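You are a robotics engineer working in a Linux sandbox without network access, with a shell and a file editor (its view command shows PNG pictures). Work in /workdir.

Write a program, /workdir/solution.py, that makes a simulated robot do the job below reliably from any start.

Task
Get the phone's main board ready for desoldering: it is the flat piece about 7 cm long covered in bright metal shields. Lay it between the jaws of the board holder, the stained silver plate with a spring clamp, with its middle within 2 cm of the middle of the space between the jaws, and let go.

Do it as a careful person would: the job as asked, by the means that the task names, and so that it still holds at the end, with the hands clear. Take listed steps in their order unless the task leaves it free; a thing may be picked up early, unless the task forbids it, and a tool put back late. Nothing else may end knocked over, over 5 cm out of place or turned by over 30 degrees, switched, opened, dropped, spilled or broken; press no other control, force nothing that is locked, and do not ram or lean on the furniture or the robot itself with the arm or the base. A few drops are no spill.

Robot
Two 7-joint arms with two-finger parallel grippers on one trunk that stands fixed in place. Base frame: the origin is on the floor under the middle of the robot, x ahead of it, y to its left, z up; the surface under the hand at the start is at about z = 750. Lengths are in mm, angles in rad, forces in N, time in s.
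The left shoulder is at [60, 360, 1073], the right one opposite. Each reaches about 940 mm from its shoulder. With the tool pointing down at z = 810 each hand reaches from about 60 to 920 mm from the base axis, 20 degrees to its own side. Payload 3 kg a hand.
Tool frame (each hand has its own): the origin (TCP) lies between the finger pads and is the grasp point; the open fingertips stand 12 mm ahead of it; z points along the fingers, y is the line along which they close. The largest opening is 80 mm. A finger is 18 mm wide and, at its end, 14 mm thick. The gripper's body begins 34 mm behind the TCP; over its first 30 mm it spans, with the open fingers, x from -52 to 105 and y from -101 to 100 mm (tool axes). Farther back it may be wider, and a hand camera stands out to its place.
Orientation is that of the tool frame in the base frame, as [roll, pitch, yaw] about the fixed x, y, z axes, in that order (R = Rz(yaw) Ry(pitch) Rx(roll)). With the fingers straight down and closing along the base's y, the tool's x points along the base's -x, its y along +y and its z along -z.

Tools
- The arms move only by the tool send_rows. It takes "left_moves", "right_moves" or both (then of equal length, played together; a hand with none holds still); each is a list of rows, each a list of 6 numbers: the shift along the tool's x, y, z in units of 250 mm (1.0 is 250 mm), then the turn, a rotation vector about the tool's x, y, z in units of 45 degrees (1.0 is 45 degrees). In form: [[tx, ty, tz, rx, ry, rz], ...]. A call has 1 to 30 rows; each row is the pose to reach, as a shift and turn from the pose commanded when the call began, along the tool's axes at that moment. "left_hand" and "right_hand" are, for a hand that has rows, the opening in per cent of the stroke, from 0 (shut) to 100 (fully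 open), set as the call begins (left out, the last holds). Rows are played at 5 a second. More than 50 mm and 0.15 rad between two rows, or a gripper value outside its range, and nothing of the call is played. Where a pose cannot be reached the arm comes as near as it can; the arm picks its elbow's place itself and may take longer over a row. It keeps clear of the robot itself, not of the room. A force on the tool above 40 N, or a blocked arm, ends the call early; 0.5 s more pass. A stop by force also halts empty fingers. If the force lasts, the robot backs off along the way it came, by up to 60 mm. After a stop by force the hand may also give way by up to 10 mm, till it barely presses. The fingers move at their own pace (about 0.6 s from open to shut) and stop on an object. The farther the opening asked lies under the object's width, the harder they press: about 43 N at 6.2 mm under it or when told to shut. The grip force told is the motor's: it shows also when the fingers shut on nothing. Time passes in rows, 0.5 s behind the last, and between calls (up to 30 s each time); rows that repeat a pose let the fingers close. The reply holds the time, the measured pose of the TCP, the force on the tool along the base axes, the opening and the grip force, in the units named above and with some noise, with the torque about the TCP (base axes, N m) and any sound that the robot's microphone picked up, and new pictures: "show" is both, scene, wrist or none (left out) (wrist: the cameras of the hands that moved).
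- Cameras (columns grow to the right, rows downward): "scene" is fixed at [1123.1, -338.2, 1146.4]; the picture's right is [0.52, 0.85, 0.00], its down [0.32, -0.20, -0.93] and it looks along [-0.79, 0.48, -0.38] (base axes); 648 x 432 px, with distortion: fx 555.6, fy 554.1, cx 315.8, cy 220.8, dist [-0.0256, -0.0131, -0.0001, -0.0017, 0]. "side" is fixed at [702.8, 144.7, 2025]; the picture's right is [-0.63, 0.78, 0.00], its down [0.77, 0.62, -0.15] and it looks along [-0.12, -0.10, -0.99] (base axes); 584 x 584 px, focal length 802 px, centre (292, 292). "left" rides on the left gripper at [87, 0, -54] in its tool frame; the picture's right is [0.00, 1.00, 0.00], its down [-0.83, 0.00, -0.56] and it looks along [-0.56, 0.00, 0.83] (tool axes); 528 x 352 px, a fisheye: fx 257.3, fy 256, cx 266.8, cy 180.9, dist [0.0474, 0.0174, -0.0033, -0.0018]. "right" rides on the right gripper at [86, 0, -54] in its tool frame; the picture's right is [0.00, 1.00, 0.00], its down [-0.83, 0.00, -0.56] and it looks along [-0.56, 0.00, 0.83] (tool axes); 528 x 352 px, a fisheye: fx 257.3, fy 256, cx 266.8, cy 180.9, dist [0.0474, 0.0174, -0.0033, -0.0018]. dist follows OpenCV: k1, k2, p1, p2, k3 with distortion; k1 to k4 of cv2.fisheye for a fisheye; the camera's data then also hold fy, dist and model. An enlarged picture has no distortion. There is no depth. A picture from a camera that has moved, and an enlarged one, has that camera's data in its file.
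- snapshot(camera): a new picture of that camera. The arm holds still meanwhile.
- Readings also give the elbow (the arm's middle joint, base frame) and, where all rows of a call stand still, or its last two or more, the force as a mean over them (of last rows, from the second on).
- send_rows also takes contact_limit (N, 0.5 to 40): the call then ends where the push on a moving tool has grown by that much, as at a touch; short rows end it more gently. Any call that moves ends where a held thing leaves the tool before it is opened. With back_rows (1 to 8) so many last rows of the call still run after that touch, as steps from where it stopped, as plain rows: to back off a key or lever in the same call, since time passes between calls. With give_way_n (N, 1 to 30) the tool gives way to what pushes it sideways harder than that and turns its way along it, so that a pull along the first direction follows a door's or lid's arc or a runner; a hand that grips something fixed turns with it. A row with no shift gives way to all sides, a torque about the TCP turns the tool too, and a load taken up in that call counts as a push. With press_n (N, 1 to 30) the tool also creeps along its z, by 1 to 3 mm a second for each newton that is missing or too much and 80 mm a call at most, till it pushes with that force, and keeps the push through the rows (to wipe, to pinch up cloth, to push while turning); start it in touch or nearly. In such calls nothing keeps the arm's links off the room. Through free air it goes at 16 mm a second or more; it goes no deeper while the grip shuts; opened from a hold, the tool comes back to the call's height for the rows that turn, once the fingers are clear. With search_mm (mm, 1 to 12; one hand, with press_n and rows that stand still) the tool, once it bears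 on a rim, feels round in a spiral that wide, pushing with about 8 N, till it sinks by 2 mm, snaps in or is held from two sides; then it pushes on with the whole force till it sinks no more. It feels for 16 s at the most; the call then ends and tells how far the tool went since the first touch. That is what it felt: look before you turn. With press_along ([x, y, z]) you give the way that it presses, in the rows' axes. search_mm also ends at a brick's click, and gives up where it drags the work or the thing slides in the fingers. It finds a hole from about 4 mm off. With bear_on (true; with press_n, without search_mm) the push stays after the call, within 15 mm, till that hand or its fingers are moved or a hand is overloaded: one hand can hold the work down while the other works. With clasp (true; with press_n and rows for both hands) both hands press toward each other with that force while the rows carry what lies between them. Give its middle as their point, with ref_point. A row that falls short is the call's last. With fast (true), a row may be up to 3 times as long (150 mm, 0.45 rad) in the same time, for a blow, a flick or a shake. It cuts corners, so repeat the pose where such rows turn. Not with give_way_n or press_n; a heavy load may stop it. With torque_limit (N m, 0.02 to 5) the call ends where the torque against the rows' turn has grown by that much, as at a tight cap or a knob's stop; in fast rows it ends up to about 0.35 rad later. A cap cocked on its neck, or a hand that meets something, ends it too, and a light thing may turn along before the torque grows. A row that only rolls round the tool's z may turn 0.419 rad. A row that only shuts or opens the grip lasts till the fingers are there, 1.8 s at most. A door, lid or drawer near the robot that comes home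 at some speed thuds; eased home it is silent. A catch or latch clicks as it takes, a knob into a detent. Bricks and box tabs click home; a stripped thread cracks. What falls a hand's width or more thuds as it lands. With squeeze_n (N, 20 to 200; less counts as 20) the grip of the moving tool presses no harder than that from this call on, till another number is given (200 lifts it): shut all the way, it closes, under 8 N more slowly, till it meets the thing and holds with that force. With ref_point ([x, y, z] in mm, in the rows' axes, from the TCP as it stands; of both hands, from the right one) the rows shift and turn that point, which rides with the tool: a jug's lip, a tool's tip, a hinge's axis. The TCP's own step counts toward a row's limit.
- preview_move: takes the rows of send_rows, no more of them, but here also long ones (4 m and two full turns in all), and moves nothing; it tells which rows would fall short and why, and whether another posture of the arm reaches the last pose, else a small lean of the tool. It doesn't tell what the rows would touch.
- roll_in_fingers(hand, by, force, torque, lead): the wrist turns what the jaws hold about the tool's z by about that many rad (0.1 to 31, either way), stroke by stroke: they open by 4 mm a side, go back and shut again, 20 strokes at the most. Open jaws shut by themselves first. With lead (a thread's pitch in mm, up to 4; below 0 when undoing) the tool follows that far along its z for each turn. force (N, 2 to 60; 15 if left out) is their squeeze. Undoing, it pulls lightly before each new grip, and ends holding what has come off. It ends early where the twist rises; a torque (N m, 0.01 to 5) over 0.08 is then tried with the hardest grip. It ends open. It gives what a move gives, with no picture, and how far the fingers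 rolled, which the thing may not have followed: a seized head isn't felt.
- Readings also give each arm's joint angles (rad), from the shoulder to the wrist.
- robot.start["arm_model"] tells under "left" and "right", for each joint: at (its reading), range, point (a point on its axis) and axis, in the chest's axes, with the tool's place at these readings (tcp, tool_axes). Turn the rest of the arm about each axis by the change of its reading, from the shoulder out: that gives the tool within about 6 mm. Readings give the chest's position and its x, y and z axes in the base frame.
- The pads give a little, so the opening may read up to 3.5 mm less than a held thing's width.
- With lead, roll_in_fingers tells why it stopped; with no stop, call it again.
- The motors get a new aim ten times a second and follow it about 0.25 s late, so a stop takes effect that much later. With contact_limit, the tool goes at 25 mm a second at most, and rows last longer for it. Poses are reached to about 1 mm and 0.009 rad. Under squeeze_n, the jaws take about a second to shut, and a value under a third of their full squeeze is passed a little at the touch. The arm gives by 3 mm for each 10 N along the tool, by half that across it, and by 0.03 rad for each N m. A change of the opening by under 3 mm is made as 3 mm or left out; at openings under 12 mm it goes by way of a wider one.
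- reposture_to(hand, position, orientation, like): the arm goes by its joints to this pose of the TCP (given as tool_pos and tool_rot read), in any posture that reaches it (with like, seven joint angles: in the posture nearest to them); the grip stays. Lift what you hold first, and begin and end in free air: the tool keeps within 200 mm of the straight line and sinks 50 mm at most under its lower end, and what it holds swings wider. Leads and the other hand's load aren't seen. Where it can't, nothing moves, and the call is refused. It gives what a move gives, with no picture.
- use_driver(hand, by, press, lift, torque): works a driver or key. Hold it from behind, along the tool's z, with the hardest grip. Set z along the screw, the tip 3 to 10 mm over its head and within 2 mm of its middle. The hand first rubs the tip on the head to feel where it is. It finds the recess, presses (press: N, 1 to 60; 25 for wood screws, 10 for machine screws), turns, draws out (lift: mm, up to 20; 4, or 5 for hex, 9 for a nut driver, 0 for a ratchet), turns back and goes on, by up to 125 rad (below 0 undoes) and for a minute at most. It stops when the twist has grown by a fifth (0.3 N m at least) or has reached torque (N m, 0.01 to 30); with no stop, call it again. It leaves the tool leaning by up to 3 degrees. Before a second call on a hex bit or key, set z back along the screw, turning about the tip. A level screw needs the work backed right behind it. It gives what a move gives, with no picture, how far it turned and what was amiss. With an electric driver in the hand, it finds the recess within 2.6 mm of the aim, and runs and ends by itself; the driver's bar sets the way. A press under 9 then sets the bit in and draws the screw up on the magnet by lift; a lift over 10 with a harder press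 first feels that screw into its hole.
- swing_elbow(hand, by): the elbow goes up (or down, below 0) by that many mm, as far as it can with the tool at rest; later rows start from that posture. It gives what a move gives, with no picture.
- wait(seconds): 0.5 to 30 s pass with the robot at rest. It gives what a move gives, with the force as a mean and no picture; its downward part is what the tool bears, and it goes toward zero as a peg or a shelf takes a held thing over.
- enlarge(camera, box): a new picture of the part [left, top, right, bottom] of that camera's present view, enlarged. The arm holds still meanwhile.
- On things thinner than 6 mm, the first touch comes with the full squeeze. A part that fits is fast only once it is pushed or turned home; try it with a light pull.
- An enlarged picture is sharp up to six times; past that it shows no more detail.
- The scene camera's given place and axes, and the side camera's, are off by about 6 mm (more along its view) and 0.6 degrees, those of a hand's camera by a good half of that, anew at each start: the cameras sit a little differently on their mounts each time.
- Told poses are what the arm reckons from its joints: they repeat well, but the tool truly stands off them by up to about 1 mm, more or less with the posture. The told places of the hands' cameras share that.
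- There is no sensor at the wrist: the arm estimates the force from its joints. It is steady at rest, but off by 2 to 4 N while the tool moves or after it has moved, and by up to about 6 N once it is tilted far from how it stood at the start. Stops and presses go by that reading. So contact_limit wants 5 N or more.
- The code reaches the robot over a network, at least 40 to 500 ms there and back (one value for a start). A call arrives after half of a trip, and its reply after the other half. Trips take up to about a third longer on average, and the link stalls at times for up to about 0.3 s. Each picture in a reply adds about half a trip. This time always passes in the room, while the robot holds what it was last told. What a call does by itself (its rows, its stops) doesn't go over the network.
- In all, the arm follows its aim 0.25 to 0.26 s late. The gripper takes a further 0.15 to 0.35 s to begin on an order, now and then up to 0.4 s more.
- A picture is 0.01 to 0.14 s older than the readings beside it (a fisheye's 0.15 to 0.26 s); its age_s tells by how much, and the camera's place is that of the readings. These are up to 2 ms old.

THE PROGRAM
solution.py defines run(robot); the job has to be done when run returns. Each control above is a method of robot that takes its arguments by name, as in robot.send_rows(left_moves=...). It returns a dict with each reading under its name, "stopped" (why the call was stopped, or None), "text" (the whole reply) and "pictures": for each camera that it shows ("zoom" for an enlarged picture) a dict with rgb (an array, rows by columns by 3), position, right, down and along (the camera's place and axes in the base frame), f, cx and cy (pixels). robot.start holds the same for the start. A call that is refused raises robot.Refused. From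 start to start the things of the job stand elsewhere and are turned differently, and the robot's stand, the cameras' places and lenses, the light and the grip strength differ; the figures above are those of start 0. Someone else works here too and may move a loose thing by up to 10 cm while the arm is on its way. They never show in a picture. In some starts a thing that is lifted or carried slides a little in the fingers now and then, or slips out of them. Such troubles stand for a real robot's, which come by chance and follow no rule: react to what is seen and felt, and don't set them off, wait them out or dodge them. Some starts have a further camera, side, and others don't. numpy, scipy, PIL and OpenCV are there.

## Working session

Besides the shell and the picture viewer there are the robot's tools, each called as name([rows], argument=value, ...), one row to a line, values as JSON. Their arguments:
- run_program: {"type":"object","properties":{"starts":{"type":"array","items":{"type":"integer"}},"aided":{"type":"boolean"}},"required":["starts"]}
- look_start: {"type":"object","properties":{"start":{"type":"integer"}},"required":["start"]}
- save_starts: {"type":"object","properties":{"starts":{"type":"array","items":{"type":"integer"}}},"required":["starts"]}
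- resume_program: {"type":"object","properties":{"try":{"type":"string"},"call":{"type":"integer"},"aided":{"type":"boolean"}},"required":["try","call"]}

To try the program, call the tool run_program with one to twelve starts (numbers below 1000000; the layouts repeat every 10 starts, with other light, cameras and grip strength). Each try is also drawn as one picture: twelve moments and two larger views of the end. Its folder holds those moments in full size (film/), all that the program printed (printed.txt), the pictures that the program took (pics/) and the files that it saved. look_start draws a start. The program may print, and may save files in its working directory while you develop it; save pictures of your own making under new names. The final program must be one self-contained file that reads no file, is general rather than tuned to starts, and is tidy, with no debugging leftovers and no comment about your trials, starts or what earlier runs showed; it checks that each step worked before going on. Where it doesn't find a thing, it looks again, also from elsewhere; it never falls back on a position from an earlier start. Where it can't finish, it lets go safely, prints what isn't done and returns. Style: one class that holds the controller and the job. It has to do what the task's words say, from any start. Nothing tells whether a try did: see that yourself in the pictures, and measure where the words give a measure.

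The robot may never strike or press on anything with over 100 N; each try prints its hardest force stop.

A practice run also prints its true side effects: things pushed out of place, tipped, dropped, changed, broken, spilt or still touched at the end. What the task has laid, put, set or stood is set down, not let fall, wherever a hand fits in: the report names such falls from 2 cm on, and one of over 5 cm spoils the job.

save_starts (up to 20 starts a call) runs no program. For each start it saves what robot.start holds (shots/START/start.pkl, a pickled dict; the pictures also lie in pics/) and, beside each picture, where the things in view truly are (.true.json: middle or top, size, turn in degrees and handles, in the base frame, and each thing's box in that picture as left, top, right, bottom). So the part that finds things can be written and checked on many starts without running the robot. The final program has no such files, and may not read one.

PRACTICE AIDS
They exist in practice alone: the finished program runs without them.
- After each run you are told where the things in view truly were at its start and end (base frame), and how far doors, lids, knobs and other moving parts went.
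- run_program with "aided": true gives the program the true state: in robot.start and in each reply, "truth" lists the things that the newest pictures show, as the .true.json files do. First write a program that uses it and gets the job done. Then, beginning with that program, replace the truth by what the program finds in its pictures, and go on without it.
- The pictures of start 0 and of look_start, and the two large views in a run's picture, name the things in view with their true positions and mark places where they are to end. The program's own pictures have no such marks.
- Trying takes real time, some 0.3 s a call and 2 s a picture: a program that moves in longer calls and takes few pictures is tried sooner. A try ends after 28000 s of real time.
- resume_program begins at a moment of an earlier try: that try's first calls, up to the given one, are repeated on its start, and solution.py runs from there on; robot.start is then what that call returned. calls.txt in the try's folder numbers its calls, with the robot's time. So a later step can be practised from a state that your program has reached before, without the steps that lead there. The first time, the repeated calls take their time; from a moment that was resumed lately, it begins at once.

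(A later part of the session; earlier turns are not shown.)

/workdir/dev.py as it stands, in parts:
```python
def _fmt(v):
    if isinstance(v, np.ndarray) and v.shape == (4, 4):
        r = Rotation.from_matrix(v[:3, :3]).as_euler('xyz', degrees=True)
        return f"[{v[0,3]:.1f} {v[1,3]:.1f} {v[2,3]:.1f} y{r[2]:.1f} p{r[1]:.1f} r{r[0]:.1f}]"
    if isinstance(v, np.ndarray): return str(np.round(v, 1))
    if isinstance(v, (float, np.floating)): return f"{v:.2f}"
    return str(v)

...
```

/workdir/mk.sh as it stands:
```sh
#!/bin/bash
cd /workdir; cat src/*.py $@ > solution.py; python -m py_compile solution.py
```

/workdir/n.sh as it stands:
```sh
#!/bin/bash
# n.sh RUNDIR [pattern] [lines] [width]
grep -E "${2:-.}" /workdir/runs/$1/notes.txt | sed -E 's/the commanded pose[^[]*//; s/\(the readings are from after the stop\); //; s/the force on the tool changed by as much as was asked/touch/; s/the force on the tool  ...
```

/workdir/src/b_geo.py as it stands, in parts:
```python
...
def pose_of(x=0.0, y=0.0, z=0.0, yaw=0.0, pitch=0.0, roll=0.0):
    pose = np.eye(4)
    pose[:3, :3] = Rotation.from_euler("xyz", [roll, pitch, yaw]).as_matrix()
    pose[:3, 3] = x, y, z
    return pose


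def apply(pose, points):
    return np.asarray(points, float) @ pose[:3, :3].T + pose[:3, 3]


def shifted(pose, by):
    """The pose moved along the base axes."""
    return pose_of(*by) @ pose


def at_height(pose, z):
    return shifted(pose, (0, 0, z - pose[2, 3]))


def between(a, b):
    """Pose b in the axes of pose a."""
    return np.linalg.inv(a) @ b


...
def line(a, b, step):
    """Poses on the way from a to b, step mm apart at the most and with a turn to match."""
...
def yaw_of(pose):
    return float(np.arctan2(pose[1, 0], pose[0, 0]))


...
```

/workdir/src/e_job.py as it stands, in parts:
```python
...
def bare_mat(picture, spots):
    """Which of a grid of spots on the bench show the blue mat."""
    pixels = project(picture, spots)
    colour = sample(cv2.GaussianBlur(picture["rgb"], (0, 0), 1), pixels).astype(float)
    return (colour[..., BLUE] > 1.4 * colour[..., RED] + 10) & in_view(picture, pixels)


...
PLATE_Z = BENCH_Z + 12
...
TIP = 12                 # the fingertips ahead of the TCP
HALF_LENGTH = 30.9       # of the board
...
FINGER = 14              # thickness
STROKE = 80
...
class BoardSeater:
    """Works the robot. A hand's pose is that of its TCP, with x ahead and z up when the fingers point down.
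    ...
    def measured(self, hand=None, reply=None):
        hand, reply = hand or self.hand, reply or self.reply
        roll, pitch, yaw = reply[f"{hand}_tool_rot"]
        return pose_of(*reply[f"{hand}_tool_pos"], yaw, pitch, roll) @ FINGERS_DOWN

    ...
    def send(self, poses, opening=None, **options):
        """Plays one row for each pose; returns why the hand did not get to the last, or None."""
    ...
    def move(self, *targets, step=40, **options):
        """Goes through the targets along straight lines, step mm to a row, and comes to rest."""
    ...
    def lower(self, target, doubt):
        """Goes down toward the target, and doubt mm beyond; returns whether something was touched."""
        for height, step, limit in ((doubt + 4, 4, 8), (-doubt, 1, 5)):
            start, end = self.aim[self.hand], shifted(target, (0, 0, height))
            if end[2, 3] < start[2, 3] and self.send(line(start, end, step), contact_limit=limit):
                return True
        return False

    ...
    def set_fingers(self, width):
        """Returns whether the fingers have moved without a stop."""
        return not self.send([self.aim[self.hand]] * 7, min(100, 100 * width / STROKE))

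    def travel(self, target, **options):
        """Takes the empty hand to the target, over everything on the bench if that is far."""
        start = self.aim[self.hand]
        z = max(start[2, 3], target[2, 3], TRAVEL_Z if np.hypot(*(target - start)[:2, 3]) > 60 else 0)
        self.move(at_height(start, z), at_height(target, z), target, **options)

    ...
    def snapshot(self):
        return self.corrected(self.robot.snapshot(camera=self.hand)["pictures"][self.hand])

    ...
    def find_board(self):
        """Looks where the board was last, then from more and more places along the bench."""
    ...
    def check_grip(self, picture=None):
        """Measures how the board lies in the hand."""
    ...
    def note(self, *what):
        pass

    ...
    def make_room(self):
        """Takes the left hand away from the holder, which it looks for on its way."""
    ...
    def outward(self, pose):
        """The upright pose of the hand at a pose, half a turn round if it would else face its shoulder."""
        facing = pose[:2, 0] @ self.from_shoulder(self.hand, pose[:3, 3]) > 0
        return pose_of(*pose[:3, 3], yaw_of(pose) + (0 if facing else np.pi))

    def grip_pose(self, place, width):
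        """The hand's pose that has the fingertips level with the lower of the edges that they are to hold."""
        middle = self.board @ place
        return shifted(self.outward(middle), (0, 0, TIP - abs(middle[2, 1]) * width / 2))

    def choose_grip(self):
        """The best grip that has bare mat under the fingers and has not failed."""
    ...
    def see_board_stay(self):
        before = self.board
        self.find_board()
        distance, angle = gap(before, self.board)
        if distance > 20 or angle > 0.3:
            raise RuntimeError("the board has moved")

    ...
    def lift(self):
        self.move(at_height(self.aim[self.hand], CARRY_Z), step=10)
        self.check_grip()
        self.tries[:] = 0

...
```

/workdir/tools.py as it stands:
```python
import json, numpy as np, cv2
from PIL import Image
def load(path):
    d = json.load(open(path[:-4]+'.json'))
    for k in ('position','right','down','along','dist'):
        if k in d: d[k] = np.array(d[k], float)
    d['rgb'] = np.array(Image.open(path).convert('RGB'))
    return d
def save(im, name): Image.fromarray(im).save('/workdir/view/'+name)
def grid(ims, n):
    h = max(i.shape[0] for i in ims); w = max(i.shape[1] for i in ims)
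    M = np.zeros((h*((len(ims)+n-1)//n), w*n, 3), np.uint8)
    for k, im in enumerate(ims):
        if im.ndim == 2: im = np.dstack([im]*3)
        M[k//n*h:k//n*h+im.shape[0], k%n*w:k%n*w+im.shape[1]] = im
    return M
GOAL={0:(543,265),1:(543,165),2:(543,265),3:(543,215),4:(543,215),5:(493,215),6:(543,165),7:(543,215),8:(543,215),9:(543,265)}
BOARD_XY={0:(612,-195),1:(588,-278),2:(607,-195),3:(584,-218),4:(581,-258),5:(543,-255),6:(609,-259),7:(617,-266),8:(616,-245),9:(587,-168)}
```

run_program(starts=[7,3], aided=true)

```text
start 7: the program ran to its end; ended at 1514 s after 908 calls; force stops 2, the hardest at 40 N; side effects: none; picture: runs/015_start7/film.png
truly, at the start (base frame, mm): phone main board middle [617.0, -266.0, 754.0], turned -90.0 degrees; holder jaws top [543.0, 215.0, 772.0], turned -64.0 degrees; ring light thumbscrew middle [538.0, 357.0, 971.0], turned to -0.0 degrees (shut 0.0, open 360.0); zoom knob middle [522.0, 377.0, 997.0], turned to 0.0 degrees (shut 0.0, open 270.0); focus knob middle [661.0, 324.0, 965.0], turned to -0.2 degrees (shut -300.0, open 300.0); microscope head middle [562.0, 400.0, 1048.0], slid to -0.0 (shut -20.0, open 20.0); toothbrush middle [525.0, 67.0, 758.0], turned 129.0 degrees; holder jaw middle [569.0, 228.0, 771.0], slid to -3.0 (shut -3.0, open 8.0); board holder middle [560.0, 223.0, 769.0], turned -64.0 degrees; alcohol bottle cap middle [697.0, 12.0, 868.0], turned -138.0 degrees; soldering iron middle [471.0, 255.0, 764.0], turned 180.0 degrees; crumpled tissue middle [600.0, 90.0, 760.0]; copper wick end middle [550.0, 256.0, 765.0], turned to 0.0 degrees (shut -60.0, open 60.0); used wick piece middle [551.0, 36.0, 753.0], turned -90.0 degrees; copper wick middle middle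 [540.0, 269.0, 764.0], turned to 0.2 degrees (shut -60.0, open 60.0); copper wick root middle [528.0, 281.0, 763.0], turned to 2.2 degrees (shut -60.0, open 60.0)
truly, at the end (base frame, mm): phone main board middle [536.0, 3.0, 763.0], turned 141.0 degrees; holder jaws top [543.0, 215.0, 772.0], turned -64.0 degrees; steel dipping dish middle [705.0, -360.0, 764.0], turned -90.0 degrees; zoom knob middle [522.0, 377.0, 997.0], turned to 0.0 degrees (shut 0.0, open 270.0); ring light thumbscrew middle [538.0, 357.0, 971.0], turned to -0.0 degrees (shut 0.0, open 360.0); scrap tin middle [705.0, -560.0, 768.0], turned -90.0 degrees; plate temperature dial middle [770.0, -484.0, 779.0], turned to 0.0 degrees (shut 0.0, open 270.0); microscope head middle [562.0, 400.0, 1048.0], slid to -0.0 (shut -20.0, open 20.0); preheating plate switch middle [767.0, -540.0, 775.0], turned to -0.0 degrees (shut 0.0, open 44.0); soldering iron middle [471.0, 255.0, 764.0], turned -180.0 degrees; solder wick spool middle [511.0, 305.0, 764.0], turned -90.0 degrees; copper wick root middle [528.0, 281.0, 763.0], turned to 2.2 degrees (shut -60.0, open 60.0); preheating plate middle [854.0, -460.0, 789.0], turned -90.0 degrees; copper wick middle middle [540.0, 269.0, 764.0], turned to 0.2 degrees (shut -60.0, open 60.0); preheating plate cord middle [831.0, -294.0, 766.0]; copper wick end middle [550.0, 256.0, 765.0], turned to 0.0 degrees (shut -60.0, open 60.0)
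truly, parts that move: ring light thumbscrew turns from 0 (shut) to 360 (open) degrees: -0 at the start, -0 to -0 on the way, -0 at the end; zoom knob turns from 0 (shut) to 270 (open) degrees: 0 at the start, 0 to 0 on the way, 0 at the end; focus knob turns from -300 (shut) to 300 (open) degrees: -0.2 at the start, -0.2 to -0.2 on the way, -0.2 at the end; microscope head slides from -20 (shut) to 20 (open) mm: -0 at the start, -0 to -0 on the way, -0 at the end; holder jaw slides from -3 (shut) to 8 (open) mm: -3 at the start, -3 to -3 on the way, -3 at the end; copper wick end turns from -60 (shut) to 60 (open) degrees: 0 at the start, 0 to 0 on the way, 0 at the end; copper wick middle turns from -60 (shut) to 60 (open) degrees: 0.2 at the start, 0.2 to 0.2 on the way, 0.2 at the end; copper wick root turns from -60 (shut) to 60 (open) degrees: 2.2 at the start, 2.2 to 2.2 on the way, 2.2 at the end

start 3: the program ran to its end; ended at 685 s after 386 calls; force stops 1, the hardest at 40 N; side effects: none; picture: runs/015_start3/film.png
truly, at the start (base frame, mm): phone main board middle [584.0, -218.0, 754.0], turned -90.0 degrees; holder jaws top [543.0, 215.0, 772.0], turned -64.0 degrees; focus knob middle [661.0, 324.0, 965.0], turned to -0.2 degrees (shut -300.0, open 300.0); ring light thumbscrew middle [538.0, 357.0, 971.0], turned to -0.0 degrees (shut 0.0, open 360.0); zoom knob middle [522.0, 377.0, 997.0], turned to 0.0 degrees (shut 0.0, open 270.0); microscope head middle [562.0, 400.0, 1048.0], slid to -0.0 (shut -20.0, open 20.0); ring light switch middle [630.0, 438.0, 1023.0], turned to 44.0 degrees (shut 0.0, open 44.0); holder jaw middle [569.0, 228.0, 771.0], slid to -3.0 (shut -3.0, open 8.0); board holder middle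 [560.0, 223.0, 769.0], turned -64.0 degrees; glue tube cap middle [666.0, 226.0, 776.0], turned 174.0 degrees; black screwdriver middle [644.0, 234.0, 768.0], turned -174.0 degrees; copper wick end middle [550.0, 256.0, 765.0], turned to 0.0 degrees (shut -60.0, open 60.0); copper wick middle middle [540.0, 269.0, 764.0], turned to 0.2 degrees (shut -60.0, open 60.0); copper wick root middle [528.0, 281.0, 763.0], turned to 2.2 degrees (shut -60.0, open 60.0); alcohol bottle cap middle [697.0, 12.0, 868.0], turned -138.0 degrees; solder paste jar middle [566.0, 320.0, 775.0], turned 10.0 degrees
truly, at the end (base frame, mm): phone main board middle [504.0, 44.0, 754.0], turned -51.0 degrees; holder jaws top [543.0, 215.0, 772.0], turned -64.0 degrees; steel dipping dish middle [705.0, -360.0, 764.0], turned -90.0 degrees; zoom knob middle [522.0, 377.0, 997.0], turned to 0.0 degrees (shut 0.0, open 270.0); scrap tin middle [705.0, -560.0, 768.0], turned -90.0 degrees; plate temperature dial middle [770.0, -484.0, 779.0], turned to 0.0 degrees (shut 0.0, open 270.0); microscope head middle [562.0, 400.0, 1048.0], slid to -0.0 (shut -20.0, open 20.0); soldering iron middle [471.0, 255.0, 764.0], turned 180.0 degrees; preheating plate switch middle [767.0, -540.0, 775.0], turned to -0.0 degrees (shut 0.0, open 44.0); solder wick spool middle [511.0, 305.0, 764.0], turned -90.0 degrees; preheating plate middle [854.0, -460.0, 789.0], turned -90.0 degrees; preheating plate cord middle [831.0, -294.0, 766.0]; stencil case middle [512.0, -103.0, 754.0], turned -88.0 degrees; solder paste jar middle [566.0, 320.0, 775.0], turned 10.0 degrees; board holder middle [560.0, 223.0, 769.0], turned -64.0 degrees; plastic pry pick middle [545.0, -96.0, 753.0], turned -92.0 degrees
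truly, parts that move: focus knob turns from -300 (shut) to 300 (open) degrees: -0.2 at the start, -0.2 to -0.2 on the way, -0.2 at the end; ring light thumbscrew turns from 0 (shut) to 360 (open) degrees: -0 at the start, -0 to -0 on the way, -0 at the end; zoom knob turns from 0 (shut) to 270 (open) degrees: 0 at the start, 0 to 0 on the way, 0 at the end; microscope head slides from -20 (shut) to 20 (open) mm: -0 at the start, -0 to -0 on the way, -0 at the end; ring light switch turns from 0 (shut) to 44 (open) degrees: 44 at the start, 44 to 44 on the way, 44 at the end; holder jaw slides from -3 (shut) to 8 (open) mm: -3 at the start, -3 to -3 on the way, -3 at the end; copper wick end turns from -60 (shut) to 60 (open) degrees: 0 at the start, 0 to 0 on the way, 0 at the end; copper wick middle turns from -60 (shut) to 60 (open) degrees: 0.2 at the start, 0.2 to 0.2 on the way, 0.2 at the end
```

```bash
cd /workdir; ./n.sh 015_start3 'DROP|FAIL|costs|width|STOP' 70 135 | sed -E 's/ jaw.*//'
```

```text
17.2 r costs [ 0.   3.   6.   9.  15.1] 
27.2 r STOP row 21: touch; [585.3 -220.3 765.1 y0.1 p0 r-0] [1.1, 0.2, 0.6] 59.20 None 
33.7 r width 38.10 [585.5 -220.1 765.2 y0.1 p0 r-0]  B[584, -221, 755] y-89 t3 [753, 758]
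43.4 r DROP 1 -276.26 
43.4 r FAIL attempt dropped 
55.6 r costs [13.5 20.  26.  11.8 32. ] 
67.8 r width 38.80 [546.4 -104.7 769.4 y25.9 p0.1 r0.2]  B[530, -113, 760] y-66 t5 [755, 764]
80.3 r STOP row 12: touch; [568.4 -202.1 765.4 y1.7 p0.3 r0.2] [1.2, -0.8, -0.3] 38.40 None 
87.7 r costs [ 0.   3.   6.   9.  15.1] 
98.2 r STOP row 1:  40 N [552.5 -204.6 765.1 y0.4 p-0.2 r0.2] [0.2, 2.5, -0.3] 42.80 None 
100.3 r STOP row 4: the held thing left the tool; [552.5 -205.1 766.1 y0.5 p-0.2 r0.2] [-0.5, 0.3, 1.1] 24.50 None 
100.3 r width 24.50 [552.5 -205.1 766.1 y0.5 p-0.2 r0.2]  B[551, -212, 754] y-89 t0 [753, 756]
110.4 r DROP 2 -277.21 
110.4 r FAIL attempt dropped 
123.2 r costs [20. 23. 26. 29. 32.] 
130.9 r STOP row 8: touch; [532.4 -128.2 767.4 y28.2 p0.1 r0] [-0.1, -0.9, 1.4] 58.50 None 
137.6 r width 25.20 [532.4 -128.2 767.4 y28 p0.1 r-0]  B[535, -135, 756] y-62 t3 [753, 758]
147.3 r DROP 3 -257.55 
147.3 r FAIL attempt dropped 
160.7 r costs [ 4.2  7.9 26.  22.2 26.2] 
172.7 r width 38.10 [523.7 -99.6 765.7 y23.3 p-0.1 r-0.1]  B[524, -101, 756] y-65 t0 [755, 758]
183.1 r DROP 4 -99.99 
183.1 r FAIL attempt dropped 
195.8 r costs [20. 23. 26. 29. 32.] 
201.4 r STOP row 8: touch; [533.6 44.6 776.1 y31.5 p0.1 r-0.1] [-0.7, 0.5, 1.4] 59.50 None 
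208.7 r width 0.00 [533.6 44.1 776.2 y31.6 p0.1 r0]  B[536, 38, 755] y-50 t1 [753, 757]
208.7 r FAIL attempt the fingers have not closed on the board's edges 
219.2 r costs [50. 23. 26. 29. 32.] 
224.9 r STOP row 8: touch; [538 36.6 776.4 y39.7 p0 r0.3] [-0.4, -0.6, 1.2] 49.00 None 
232 r width 0.00 [538.4 35.9 776.1 y39.9 p-0.3 r-0.1]  B[536, 38, 755] y-50 t1 [753, 757]
232 r FAIL attempt the fingers have not closed on the board's edges 
242.2 r costs [50. 53. 26. 29. 32.] 
252.2 r STOP row 7: touch; [533.1 39.7 770.4 y129.6 p0.5 r-0.6] [-1.4, 0.1, 2.8] 76.20 None 
259.3 r width 0.00 [532.6 39.2 768.8 y129.6 p0.3 r-0.3]  B[529, 34, 755] y-52 t1 [753, 757]
259.3 r FAIL attempt the fingers have not closed on the board's edges 
271.7 r costs [50. 53. 56. 29. 32.] 
277.1 r STOP row 8: touch; [545 44.4 776.4 y41.5 p0.5 r0.1] [-0.7, -0.4, 0.1] 49.00 None 
283.8 r width 0.00 [545 44.2 776.1 y41.2 p0.4 r0.2]  B[532, 36, 755] y-49 t1 [753, 757]
283.8 r FAIL attempt the fingers have not closed on the board's edges 
294 r costs [50. 53. 56. 59. 32.] 
299.4 r STOP row 8: touch; [516.6 26.4 780 y41.2 p0.1 r0.1] [0.4, 0.3, -0.1] 39.10 None 
306 r width 0.00 [516.4 26.6 780.1 y41.2 p0.1 r0.1]  B[532, 36, 755] y-49 t1 [753, 757]
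306 r FAIL attempt the fingers have not closed on the board's edges 
316 r costs [50. 53. 56. 59. 62.] 
321.6 r STOP row 8: touch; [534.2 36.3 776.4 y41.3 p0 r0.2] [0.7, 0.4, -1.2] 58.80 None 
328.4 r width 0.00 [533.5 35.5 775.6 y41.4 p-0.2 r-0.2]  B[532, 36, 755] y-49 t1 [753, 757]
328.4 r FAIL attempt the fingers have not closed on the board's edges 
338.4 r costs [80. 53. 56. 59. 62.] 
343.7 r STOP row 8: touch; [534.7 34.4 776.7 y41.4 p-0.2 r-0.2] [-0.9, -0.2, -0.7] 49.00 None 
350.5 r width 0.00 [534.5 33.9 776.5 y41.5 p-0.3 r-0.2]  B[533, 35, 755] y-47 t1 [753, 757]
350.5 r FAIL attempt the fingers have not closed on the board's edges 
360.6 r costs [80.  83.  55.4 59.  62. ] 
371 r STOP row 9: touch; [529.5 36.9 768.2 y-47.1 p-0.2 r0.5] [0.6, -0.3, 2.9] 75.50 None 
377.9 r width 0.00 [529.6 37.4 768.7 y-47 p-0.2 r0.3]  B[522, 21, 755] y-46 t1 [753, 757]
377.9 r FAIL attempt the fingers have not closed on the board's edges 
392.7 r costs [80. 83. 66. 59. 62.] 
398.2 r STOP row 8: touch; [535.8 32.3 776.4 y44.6 p0.4 r0.1] [0.2, 1.8, 1.6] 49.00 None 
405.2 r width 0.00 [536.1 31.5 776 y44.8 p0.4 r0.3]  B[523, 21, 755] y-45 t1 [753, 757]
405.2 r FAIL attempt the fingers have not closed on the board's edges 
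415.1 r costs [80. 83. 66. 89. 62.] 
420.4 r STOP row 8: touch; [507.5 11.2 781.2 y45.2 p0.3 r0.2] [0.8, 0.5, -0.4] 39.10 None 
427 r width 0.00 [507.9 11.6 781.9 y45.3 p0.3 r0.2]  B[522, 22, 755] y-45 t1 [753, 757]
427 r FAIL attempt the fingers have not closed on the board's edges 
437.1 r costs [80.  83.  73.3 89.  92. ] 
444.8 r STOP row 8: touch; [520.6 23.5 780.1 y-48.6 p0.1 r0.2] [0, -0.8, 0.7] 75.50 None 
451.5 r width 0.00 [520.6 23.5 780.2 y-48.6 p0.1 r0.2]  B[524, 21, 755] y-49 t1 [753, 757]
451.5 r FAIL attempt the fingers have not closed on the board's edges 
464.4 r costs [80.  83.  99.5 89.  92. ] 
470 r STOP row 8: touch; [527.2 20.7 776.7 y41.4 p-0.2 r-0.1] [-1.3, -1.1, 0] 58.50 None 
476.7 r width 10.50 [527.6 21 779 y41.4 p0 r-0.1]  B[520, 25, 755] y-45 t1 [753, 757]
```

```bash
cd /workdir; ./n.sh 015_start7 'DROP|FAIL|costs|width|STOP' 36 135 | sed -E 's/ jaw.*//'
```

```text
14.9 r costs [20. 23.  6. 29. 32.] 
27.6 r STOP row 27: touch; [613.4 -261.7 765.6 y90.1 p-0.1 r0.2] [-1.3, -0.3, 2.7] 76.00 None 
33.4 r width 60.90 [613.5 -261.7 765.7 y90.1 p-0.1 r-0.1]  B[614, -266, 755] y-90 t0 [753, 756]
44.1 r STOP row 11: touch; [592.8 -202.9 765.6 y90.1 p-0.1 r-0.1] [1.7, -0.2, 2.8] 60.90 None 
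53.6 r costs [ 0.   3.   6.   9.  15.1] 
61.5 r STOP row 10: touch; [591.8 -207.9 765.5 y0.1 p-0.2 r-0.1] [1.3, -1.3, 3.2] 58.90 None 
67.7 r width 38.30 [591.2 -208.2 765.5 y0.1 p-0.2 r-0.1]  B[592, -209, 755] y-90 t1 [753, 757]
78.1 r DROP 1 -107.76 
78.1 r FAIL attempt dropped 
89.8 r costs [20.  23.  26.  27.4 32. ] 
94.7 r STOP row 8: touch; [540.9 33.4 776.6 y25.4 p0.2 r-0.1] [1.9, -0.7, 2.2] 59.40 None 
101 r width 0.00 [541.2 33.9 777 y25.5 p0.2 r-0.2]  B[541, 36, 756] y-64 t5 [753, 759]
101 r FAIL attempt the fingers have not closed on the board's edges 
110.1 r costs [50. 23. 26. 26. 32.] 
115.1 r STOP row 8: touch; [541.1 35.4 776.4 y26.2 p0 r0] [1, -0.9, 1.7] 49.00 None 
121 r width 0.00 [541.4 35.1 776.7 y26.2 p-0.1 r-0]  B[539, 40, 755] y-61 t1 [753, 757]
121 r FAIL attempt the fingers have not closed on the board's edges 
130.2 r costs [50. 53. 26. 29. 32.] 
139.8 r STOP row 9: touch; [534.4 42.2 770.5 y118.9 p0.1 r-0.7] [0, -0.2, 3.8] 75.60 None 
145.8 r width 0.00 [534 42.1 768.9 y118.9 p0.1 r-0.1]  B[534, 38, 755] y-63 t0 [754, 757]
145.8 r FAIL attempt the fingers have not closed on the board's edges 
157.3 r costs [50. 53. 56. 29. 32.] 
162.3 r STOP row 8: touch; [547.4 43.8 775.9 y28.6 p0.6 r0.4] [2, -0.2, 1.3] 49.10 None 
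168.5 r width 0.00 [547.7 43.2 776.2 y28.2 p0.6 r0.3]  B[535, 38, 755] y-62 t1 [753, 757]
168.5 r FAIL attempt the fingers have not closed on the board's edges 
177.7 r costs [50. 53. 56. 59. 32.] 
182.4 r STOP row 8: touch; [516.3 33.5 780.6 y27.9 p0.1 r-0.1] [0.2, -0.7, 2.2] 39.00 None 
188.4 r width 0.00 [516.2 32.6 780.1 y27.9 p0.1 r-0.1]  B[535, 38, 755] y-61 t1 [753, 757]
188.4 r FAIL attempt the fingers have not closed on the board's edges 
197.7 r costs [50. 53. 56. 59. 62.] 
203.1 r STOP row 8: touch; [534.5 36.9 776.3 y29.3 p0.2 r0] [-0.1, -1.7, 3] 59.40 None 
209.2 r width 0.00 [535.2 36.2 777.8 y29.3 p0.2 r-0.2]  B[534, 40, 755] y-59 t1 [753, 757]
209.2 r FAIL attempt the fingers have not closed on the board's edges 
218.3 r costs [80. 53. 56. 59. 62.] 
223.2 r STOP row 8: touch; [534 37.9 776.2 y31.2 p0 r-0.1] [0.8, 1.2, 3.2] 49.00 None 
228.9 r width 0.00 [533.7 37.5 776.6 y31.2 p0 r-0.1]  B[524, 50, 755] y-51 t1 [753, 757]
```

```bash
cd /workdir; grep -nE "enlarge" runs/015_start3/calls.txt | awk -F'[ :]+' '$0~/./' | sed -n '1,3p'; python - <<'E'
import re,glob,json
from tools import *
def near(run,t):
    best=None
    for f in sorted(glob.glob(f'runs/{run}/pics/*zoom.json')):
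        d=json.load(open(f))
        n=int(f.split('/')[-1][:3])
        yield n,f
import itertools
L=open('runs/015_start3/calls.txt').read().splitlines()
print(L[140:150])
print(len(glob.glob('runs/015_start3/pics/*.png')))
E
```

```text
4:4 5.4 s enlarge
8:8 13.8 s enlarge
10:10 17.7 s enlarge
['141 266.4 s send_rows', '142 266.8 s enlarge', '143 271.7 s send_rows', '144 272.1 s enlarge', '145 274.5 s send_rows', '146 277.1 s send_rows', '147 278.5 s send_rows', '148 280.0 s send_rows', '149 280.4 s enlarge', '150 283.8 s send_rows']
163
```

```bash
cd /workdir; cat > pics.py <<'E'
import sys,glob
from tools import *
def at(run,times,size=400,n=3,kind='zoom'):
    L=[l.split() for l in open(f'runs/{run}/calls.txt') if l[0].isdigit()]
    T={int(l[0]):float(l[1]) for l in L}
    fs=glob.glob(f'runs/{run}/pics/*_{kind}.png'); ims=[]
    for t in times:
        f=min(fs,key=lambda f:abs(T.get(int(f.split('/')[-1].split('_')[0]),-1e3)-t))
        im=load(f)['rgb']; ims.append(cv2.resize(im,(size,size*im.shape[0]//im.shape[1]),interpolation=cv2.INTER_AREA)); print(f)
    save(grid(ims,n),'a.png')
if __name__=='__main__':
    at(sys.argv[1],[float(x) for x in sys.argv[2].split(',')],*[int(x) if x.isdigit() else x for x in sys.argv[3:]])
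E
python pics.py 015_start3 195.8,255.5,374 420
```

```text
runs/015_start3/pics/107_zoom.png
runs/015_start3/pics/134_zoom.png
runs/015_start3/pics/196_zoom.png
```

View /workdir/view/a.png

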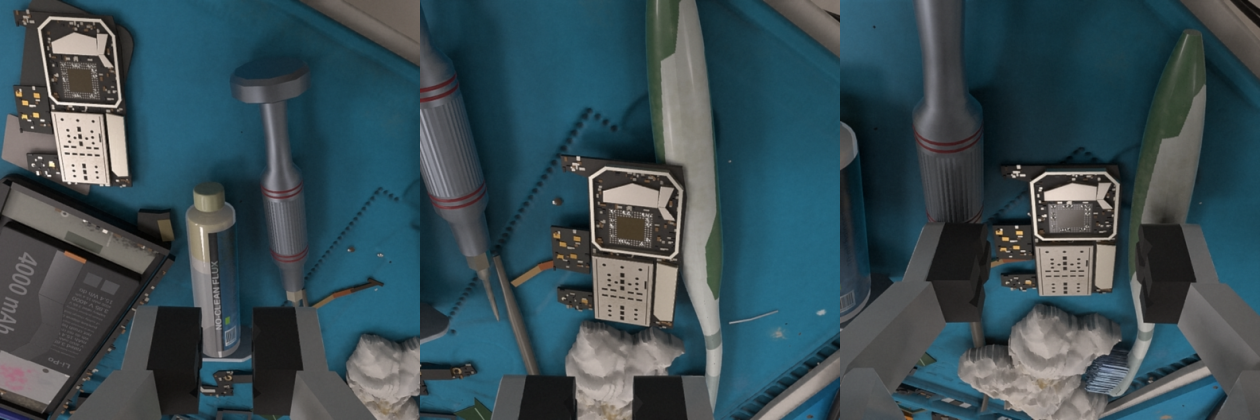

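```bash
cd /workdir; cat > x4.py <<'E'


def run(robot):
    s = BoardSeater(robot)
    s.make_room(); s.hand = 'right'; s.find_board()
    s.note = lambda *a: None
    out = open('x.txt', 'w')
    for place, d, press in [(pose_of(0, 6), (-20, 0), 0), (pose_of(0, 6), (0, 20), 0), (pose_of(0, 6), (20, 0), 1.5), (pose_of(0, 6), (0, -20), 1.5),
                            (pose_of(0, 6), (-14, 14), 3), (pose_of(0, 6, yaw=np.pi/2), (14, -14), 1)]:
        s.travel(shifted(s.grip_pose(pose_of(), 0), (0, 0, 45)), opening=0); s.find_board()
        b0 = s.board
        t = shifted(s.grip_pose(place, 0), (0, 0, 3))
        s.move(shifted(t, (0, 0, 30)))
        touched = s.lower(t, 10)
        z = s.measured()[2, 3]
        s.move(shifted(s.aim[s.hand], (0, 0, -press)))
        f0 = s.reply['right_wrist_force']
        r = s.send(line(s.aim[s.hand], shifted(s.aim[s.hand], (*d, 0)), 3) + [shifted(s.aim[s.hand], (*d, 0))] * 2)
        f1 = s.reply['right_wrist_force']; z1 = s.measured()[2, 3]
        s.move(shifted(s.aim[s.hand], (0, 0, 30)), step=10)
        s.travel(shifted(s.grip_pose(pose_of(), 0), (0, 0, 45))); s.find_board()
        print(d, press, touched, round(z, 1), round(z1, 1), f0, f1, (r or '')[:50], _fmt((s.board - b0)[:3, 3]), round(np.degrees(yaw_of(s.board) - yaw_of(b0)), 1), file=out, flush=True)
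E
./mk.sh dev.py x4.py
```

```text
(no output)
```

run_program(starts=[3], aided=true)

```text
start 3: the program ran to its end; ended at 142 s after 68 calls; force stops 0; side effects: none; picture: runs/016_start3/film.png
truly, at the start (base frame, mm): phone main board middle [584.0, -218.0, 754.0], turned -90.0 degrees; holder jaws top [543.0, 215.0, 772.0], turned -64.0 degrees; focus knob middle [661.0, 324.0, 965.0], turned to -0.2 degrees (shut -300.0, open 300.0); ring light thumbscrew middle [538.0, 357.0, 971.0], turned to -0.0 degrees (shut 0.0, open 360.0); zoom knob middle [522.0, 377.0, 997.0], turned to 0.0 degrees (shut 0.0, open 270.0); microscope head middle [562.0, 400.0, 1048.0], slid to -0.0 (shut -20.0, open 20.0); ring light switch middle [630.0, 438.0, 1023.0], turned to 44.0 degrees (shut 0.0, open 44.0); holder jaw middle [569.0, 228.0, 771.0], slid to -3.0 (shut -3.0, open 8.0); board holder middle [560.0, 223.0, 769.0], turned -64.0 degrees; glue tube cap middle [666.0, 226.0, 776.0], turned 174.0 degrees; black screwdriver middle [644.0, 234.0, 768.0], turned -174.0 degrees; copper wick end middle [550.0, 256.0, 765.0], turned to 0.0 degrees (shut -60.0, open 60.0); copper wick middle middle [540.0, 269.0, 764.0], turned to 0.2 degrees (shut -60.0, open 60.0); copper wick root middle [528.0, 281.0, 763.0], turned to 2.2 degrees (shut -60.0, open 60.0); alcohol bottle cap middle [697.0, 12.0, 868.0], turned -138.0 degrees; solder paste jar middle [566.0, 320.0, 775.0], turned 10.0 degrees
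truly, at the end (base frame, mm): phone main board middle [589.0, -221.0, 754.0], turned -88.0 degrees; holder jaws top [543.0, 215.0, 772.0], turned -64.0 degrees; plastic pry pick middle [545.0, -100.0, 753.0], turned -90.0 degrees; stencil case middle [512.0, -100.0, 754.0], turned -90.0 degrees; phone battery middle [617.0, -80.0, 760.0], turned -91.0 degrees; opened phone middle [629.0, -82.0, 757.0], turned -91.0 degrees; marker pen middle [703.0, -128.0, 757.0], turned -1.0 degrees; earpiece speaker middle [554.0, -52.0, 754.0], turned -89.0 degrees; steel dipping dish middle [705.0, -360.0, 764.0], turned -90.0 degrees; marker pen cap middle [703.0, -78.0, 757.0], turned -1.0 degrees; flux syringe cap middle [529.0, -40.0, 762.0], turned 118.0 degrees; purple screwdriver middle [721.0, -97.0, 757.0], turned 2.0 degrees; tweezers arm middle [727.0, -89.0, 757.0], turned to -0.0 degrees (shut 0.0, open 3.0); flux syringe middle [562.0, -22.0, 762.0], turned 118.0 degrees; vibration motor middle [681.0, -43.0, 754.0], turned -90.0 degrees; iron stand middle [785.0, -135.0, 772.0], turned -90.0 degrees
truly, parts that move: focus knob turns from -300 (shut) to 300 (open) degrees: -0.2 at the start, -0.2 to -0.2 on the way, -0.2 at the end; ring light thumbscrew turns from 0 (shut) to 360 (open) degrees: -0 at the start, -0 to -0 on the way, -0 at the end; zoom knob turns from 0 (shut) to 270 (open) degrees: 0 at the start, 0 to 0 on the way, 0 at the end; microscope head slides from -20 (shut) to 20 (open) mm: -0 at the start, -0 to -0 on the way, -0 at the end; ring light switch turns from 0 (shut) to 44 (open) degrees: 44 at the start, 44 to 44 on the way, 44 at the end; holder jaw slides from -3 (shut) to 8 (open) mm: -3 at the start, -3 to -3 on the way, -3 at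 the end; copper wick end turns from -60 (shut) to 60 (open) degrees: 0 at the start, 0 to 0 on the way, 0 at the end; copper wick middle turns from -60 (shut) to 60 (open) degrees: 0.2 at the start, 0.2 to 0.2 on the way, 0.2 at the end
```

```bash
cd /workdir; cat runs/016_start3/x.txt
```

```text
(-20, 0) 0 True 767.7 768.0 [-1.1, 0.3, -0.2] [0.5, 1.0, 0.2]  [-0.  -0.1 -0. ] 0.0
(0, 20) 0 True 768.0 768.2 [-0.1, -0.7, 1.1] [0.2, -2.1, -1.3]  [-0.2  0.3  0.2] -0.0
(20, 0) 1.5 True 768.0 767.9 [-1.3, -0.2, 2.1] [-3.2, 1.2, 4.1]  [ 7.2  0.  -0.2] 0.4
(0, -20) 1.5 True 768.0 767.7 [-0.9, 0.2, 1.5] [0.7, 3.4, 4.3]  [ 0.7 -6.7 -0.4] 0.4
(-14, 14) 3 True 768.0 768.0 [-3.1, -0.1, 7.2] [3.8, -3.1, 6.2]  [-6.1  7.3 -0.1] 0.9
(14, -14) 1 True 768.0 768.0 [-0.1, -0.7, 2.4] [-2.1, 3.1, 3.4]  [ 3.5 -3.6  0.1] 0.1
```

```bash
cd /workdir; cat > ed.py <<'E'
class Ed:
    def __init__(s, path='src/e_job.py'): s.path = path; s.s = open(path).read()
    def rep(s, a, b, new):
        i = s.s.index(a); j = s.s.index(b, i) if b else len(s.s)
        s.s = s.s[:i] + new + s.s[j:]
    def sub(s, a, b):
        assert a in s.s, a
        s.s = s.s.replace(a, b)
    def save(s): open(s.path, 'w').write(s.s)
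E
python - <<'E'
from ed import Ed
e = Ed()
e.rep('# Ways to take the board', '# Each hand', '''# Ways to take the board, best first: the place between the fingers in the board's axes, the board's
# width there, and the room left beside each edge. Held by its ends, it cannot go into the holder.
GRIPS = [(pose_of(2.5), 39, 10), (pose_of(2.5), 39, 5), (pose_of(0, 6, yaw=np.pi / 2), 62, 6)]

''')
e.sub('''        self.tries = np.zeros(len(GRIPS))  # of each grip since the board was last lifted
''', '''        self.untried = list(GRIPS)  # since the board was last moved
''')
e.rep('    def choose_grip(', '    def see_board_stay(', '''    def cluttered(self, grip, shift=(0, 0, 0)):
        """The share of the room for the fingers that is not bare mat, with the board shifted so far."""
        place, width, room = grip
        across = width / 2 + np.linspace(2, room + FINGER + 2, 10)
        spots = np.dstack(np.meshgrid(np.linspace(-11, 11, 10), np.r_[-across, across], 0))
        return 1 - self.bare(apply(self.board @ place, spots) + shift).mean()

    def bare(self, spots):
        """Which of a grid of spots hold nothing but the mat or the board."""
        x, y, _ = np.abs(apply(np.linalg.inv(self.board), spots)).transpose(2, 0, 1)
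        return bare_mat(self.picture, spots) | ((x < HALF_LENGTH + 2) & (y < 22))

''')
e.rep('    def pick(', '    def lift(', '''    def slide_clear(self):
        """Slides the board under the shut fingertips toward a place with room for them beside it."""
        self.picture = self.snapshot()
        outline = apply(self.board, np.dstack(np.meshgrid(np.linspace(-30, 30, 12), np.linspace(-19, 19, 8), 0)))
        shifts = [np.array([x, y, 0]) for x in range(-24, 25, 4) for y in range(-24, 25, 4)]
        shift = min(shifts, key=lambda s: min(self.cluttered(grip, s) for grip in GRIPS)
                    - 2 * self.bare(outline + s).mean() + np.linalg.norm(s) / 500)
        self.note("slide", shift)
        if shift.any():
            top = shifted(self.outward(self.board @ pose_of(0, 6, 3)), (0, 0, TIP) - shift / 3)
            self.move(shifted(top, (0, 0, 35)), opening=0, step=10)
            self.lower(top, 10)
            pressed = shifted(self.aim[self.hand], (0, 0, -3))
            self.move(pressed, shifted(pressed, 1.7 * shift), step=3)
            self.move(shifted(self.aim[self.hand], (0, 0, 45)), step=10)

    def pick(self):
        """Sets the fingertips beside the board, as low as they go, and closes them on its edges."""
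        self.travel(shifted(self.grip_pose(*GRIPS[0][:2]), (0, 0, 55)))
        self.see_board_stay()
        if not self.untried:
            self.untried = list(GRIPS)
            self.slide_clear()
            raise RuntimeError("there was no room for the fingers beside the board")
        costs = [self.cluttered(grip) + 0.05 * rank for rank, grip in enumerate(self.untried)]
        self.note("costs", np.array(costs) * 100)
        place, width, room = self.untried.pop(np.argmin(costs if len(costs) < len(GRIPS) else costs[:2]))
        target = self.grip_pose(place, width)
        self.move(shifted(target, (0, 0, 35)), opening=100 * (width + 2 * room) / STROKE, step=10)
        if self.lower(target, 2.5 if self.hand in self.sight_error else 14):
            if self.measured()[2, 3] > target[2, 3] + (2.5 if self.hand in self.sight_error else 12):
                raise RuntimeError("a finger has come down on something")
            self.send([shifted(self.aim[self.hand], (0, 0, -1))] * 2)
            self.move(at_height(self.aim[self.hand], self.measured()[2, 3] + 0.2))
        self.see_board_stay()
        error = self.board[2, 3] - (self.measured()[2, 3] - TIP)
        self.taken, self.grip = self.measured(), between(self.measured(), self.board)
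        if not self.set_fingers(0):
            self.set_fingers(0)
        self.note("width", self.width(), self.measured())
        if not 20 < self.width() < width + 3:
            raise RuntimeError("the fingers have not closed on the board's edges")
        self.check_grip()
        if self.hand not in self.sight_error:
            self.sight_error[self.hand] = error
            self.board, self.grip = shifted(self.board, (0, 0, -error)), shifted(self.grip, (0, 0, -error))
            self.holder = at_height(self.holder, PLATE_Z)

''')
e.sub("        self.tries[:] = 0\n", "        self.untried = list(GRIPS)\n")
e.sub("self.move(*way, target, step=30)", "self.move(*way, target, step=45)")
e.save()
E
cat >> dev.py <<'E'
def _works(self, step):
    try: step()
    except (RuntimeError, self.robot.Refused) as e:
        self.note('FAIL', step.__name__, str(e)[:60]); print(step.__name__, e); return False
    return True
BoardSeater.works = _works
E
./mk.sh dev.py
```

```text
(no output)
```

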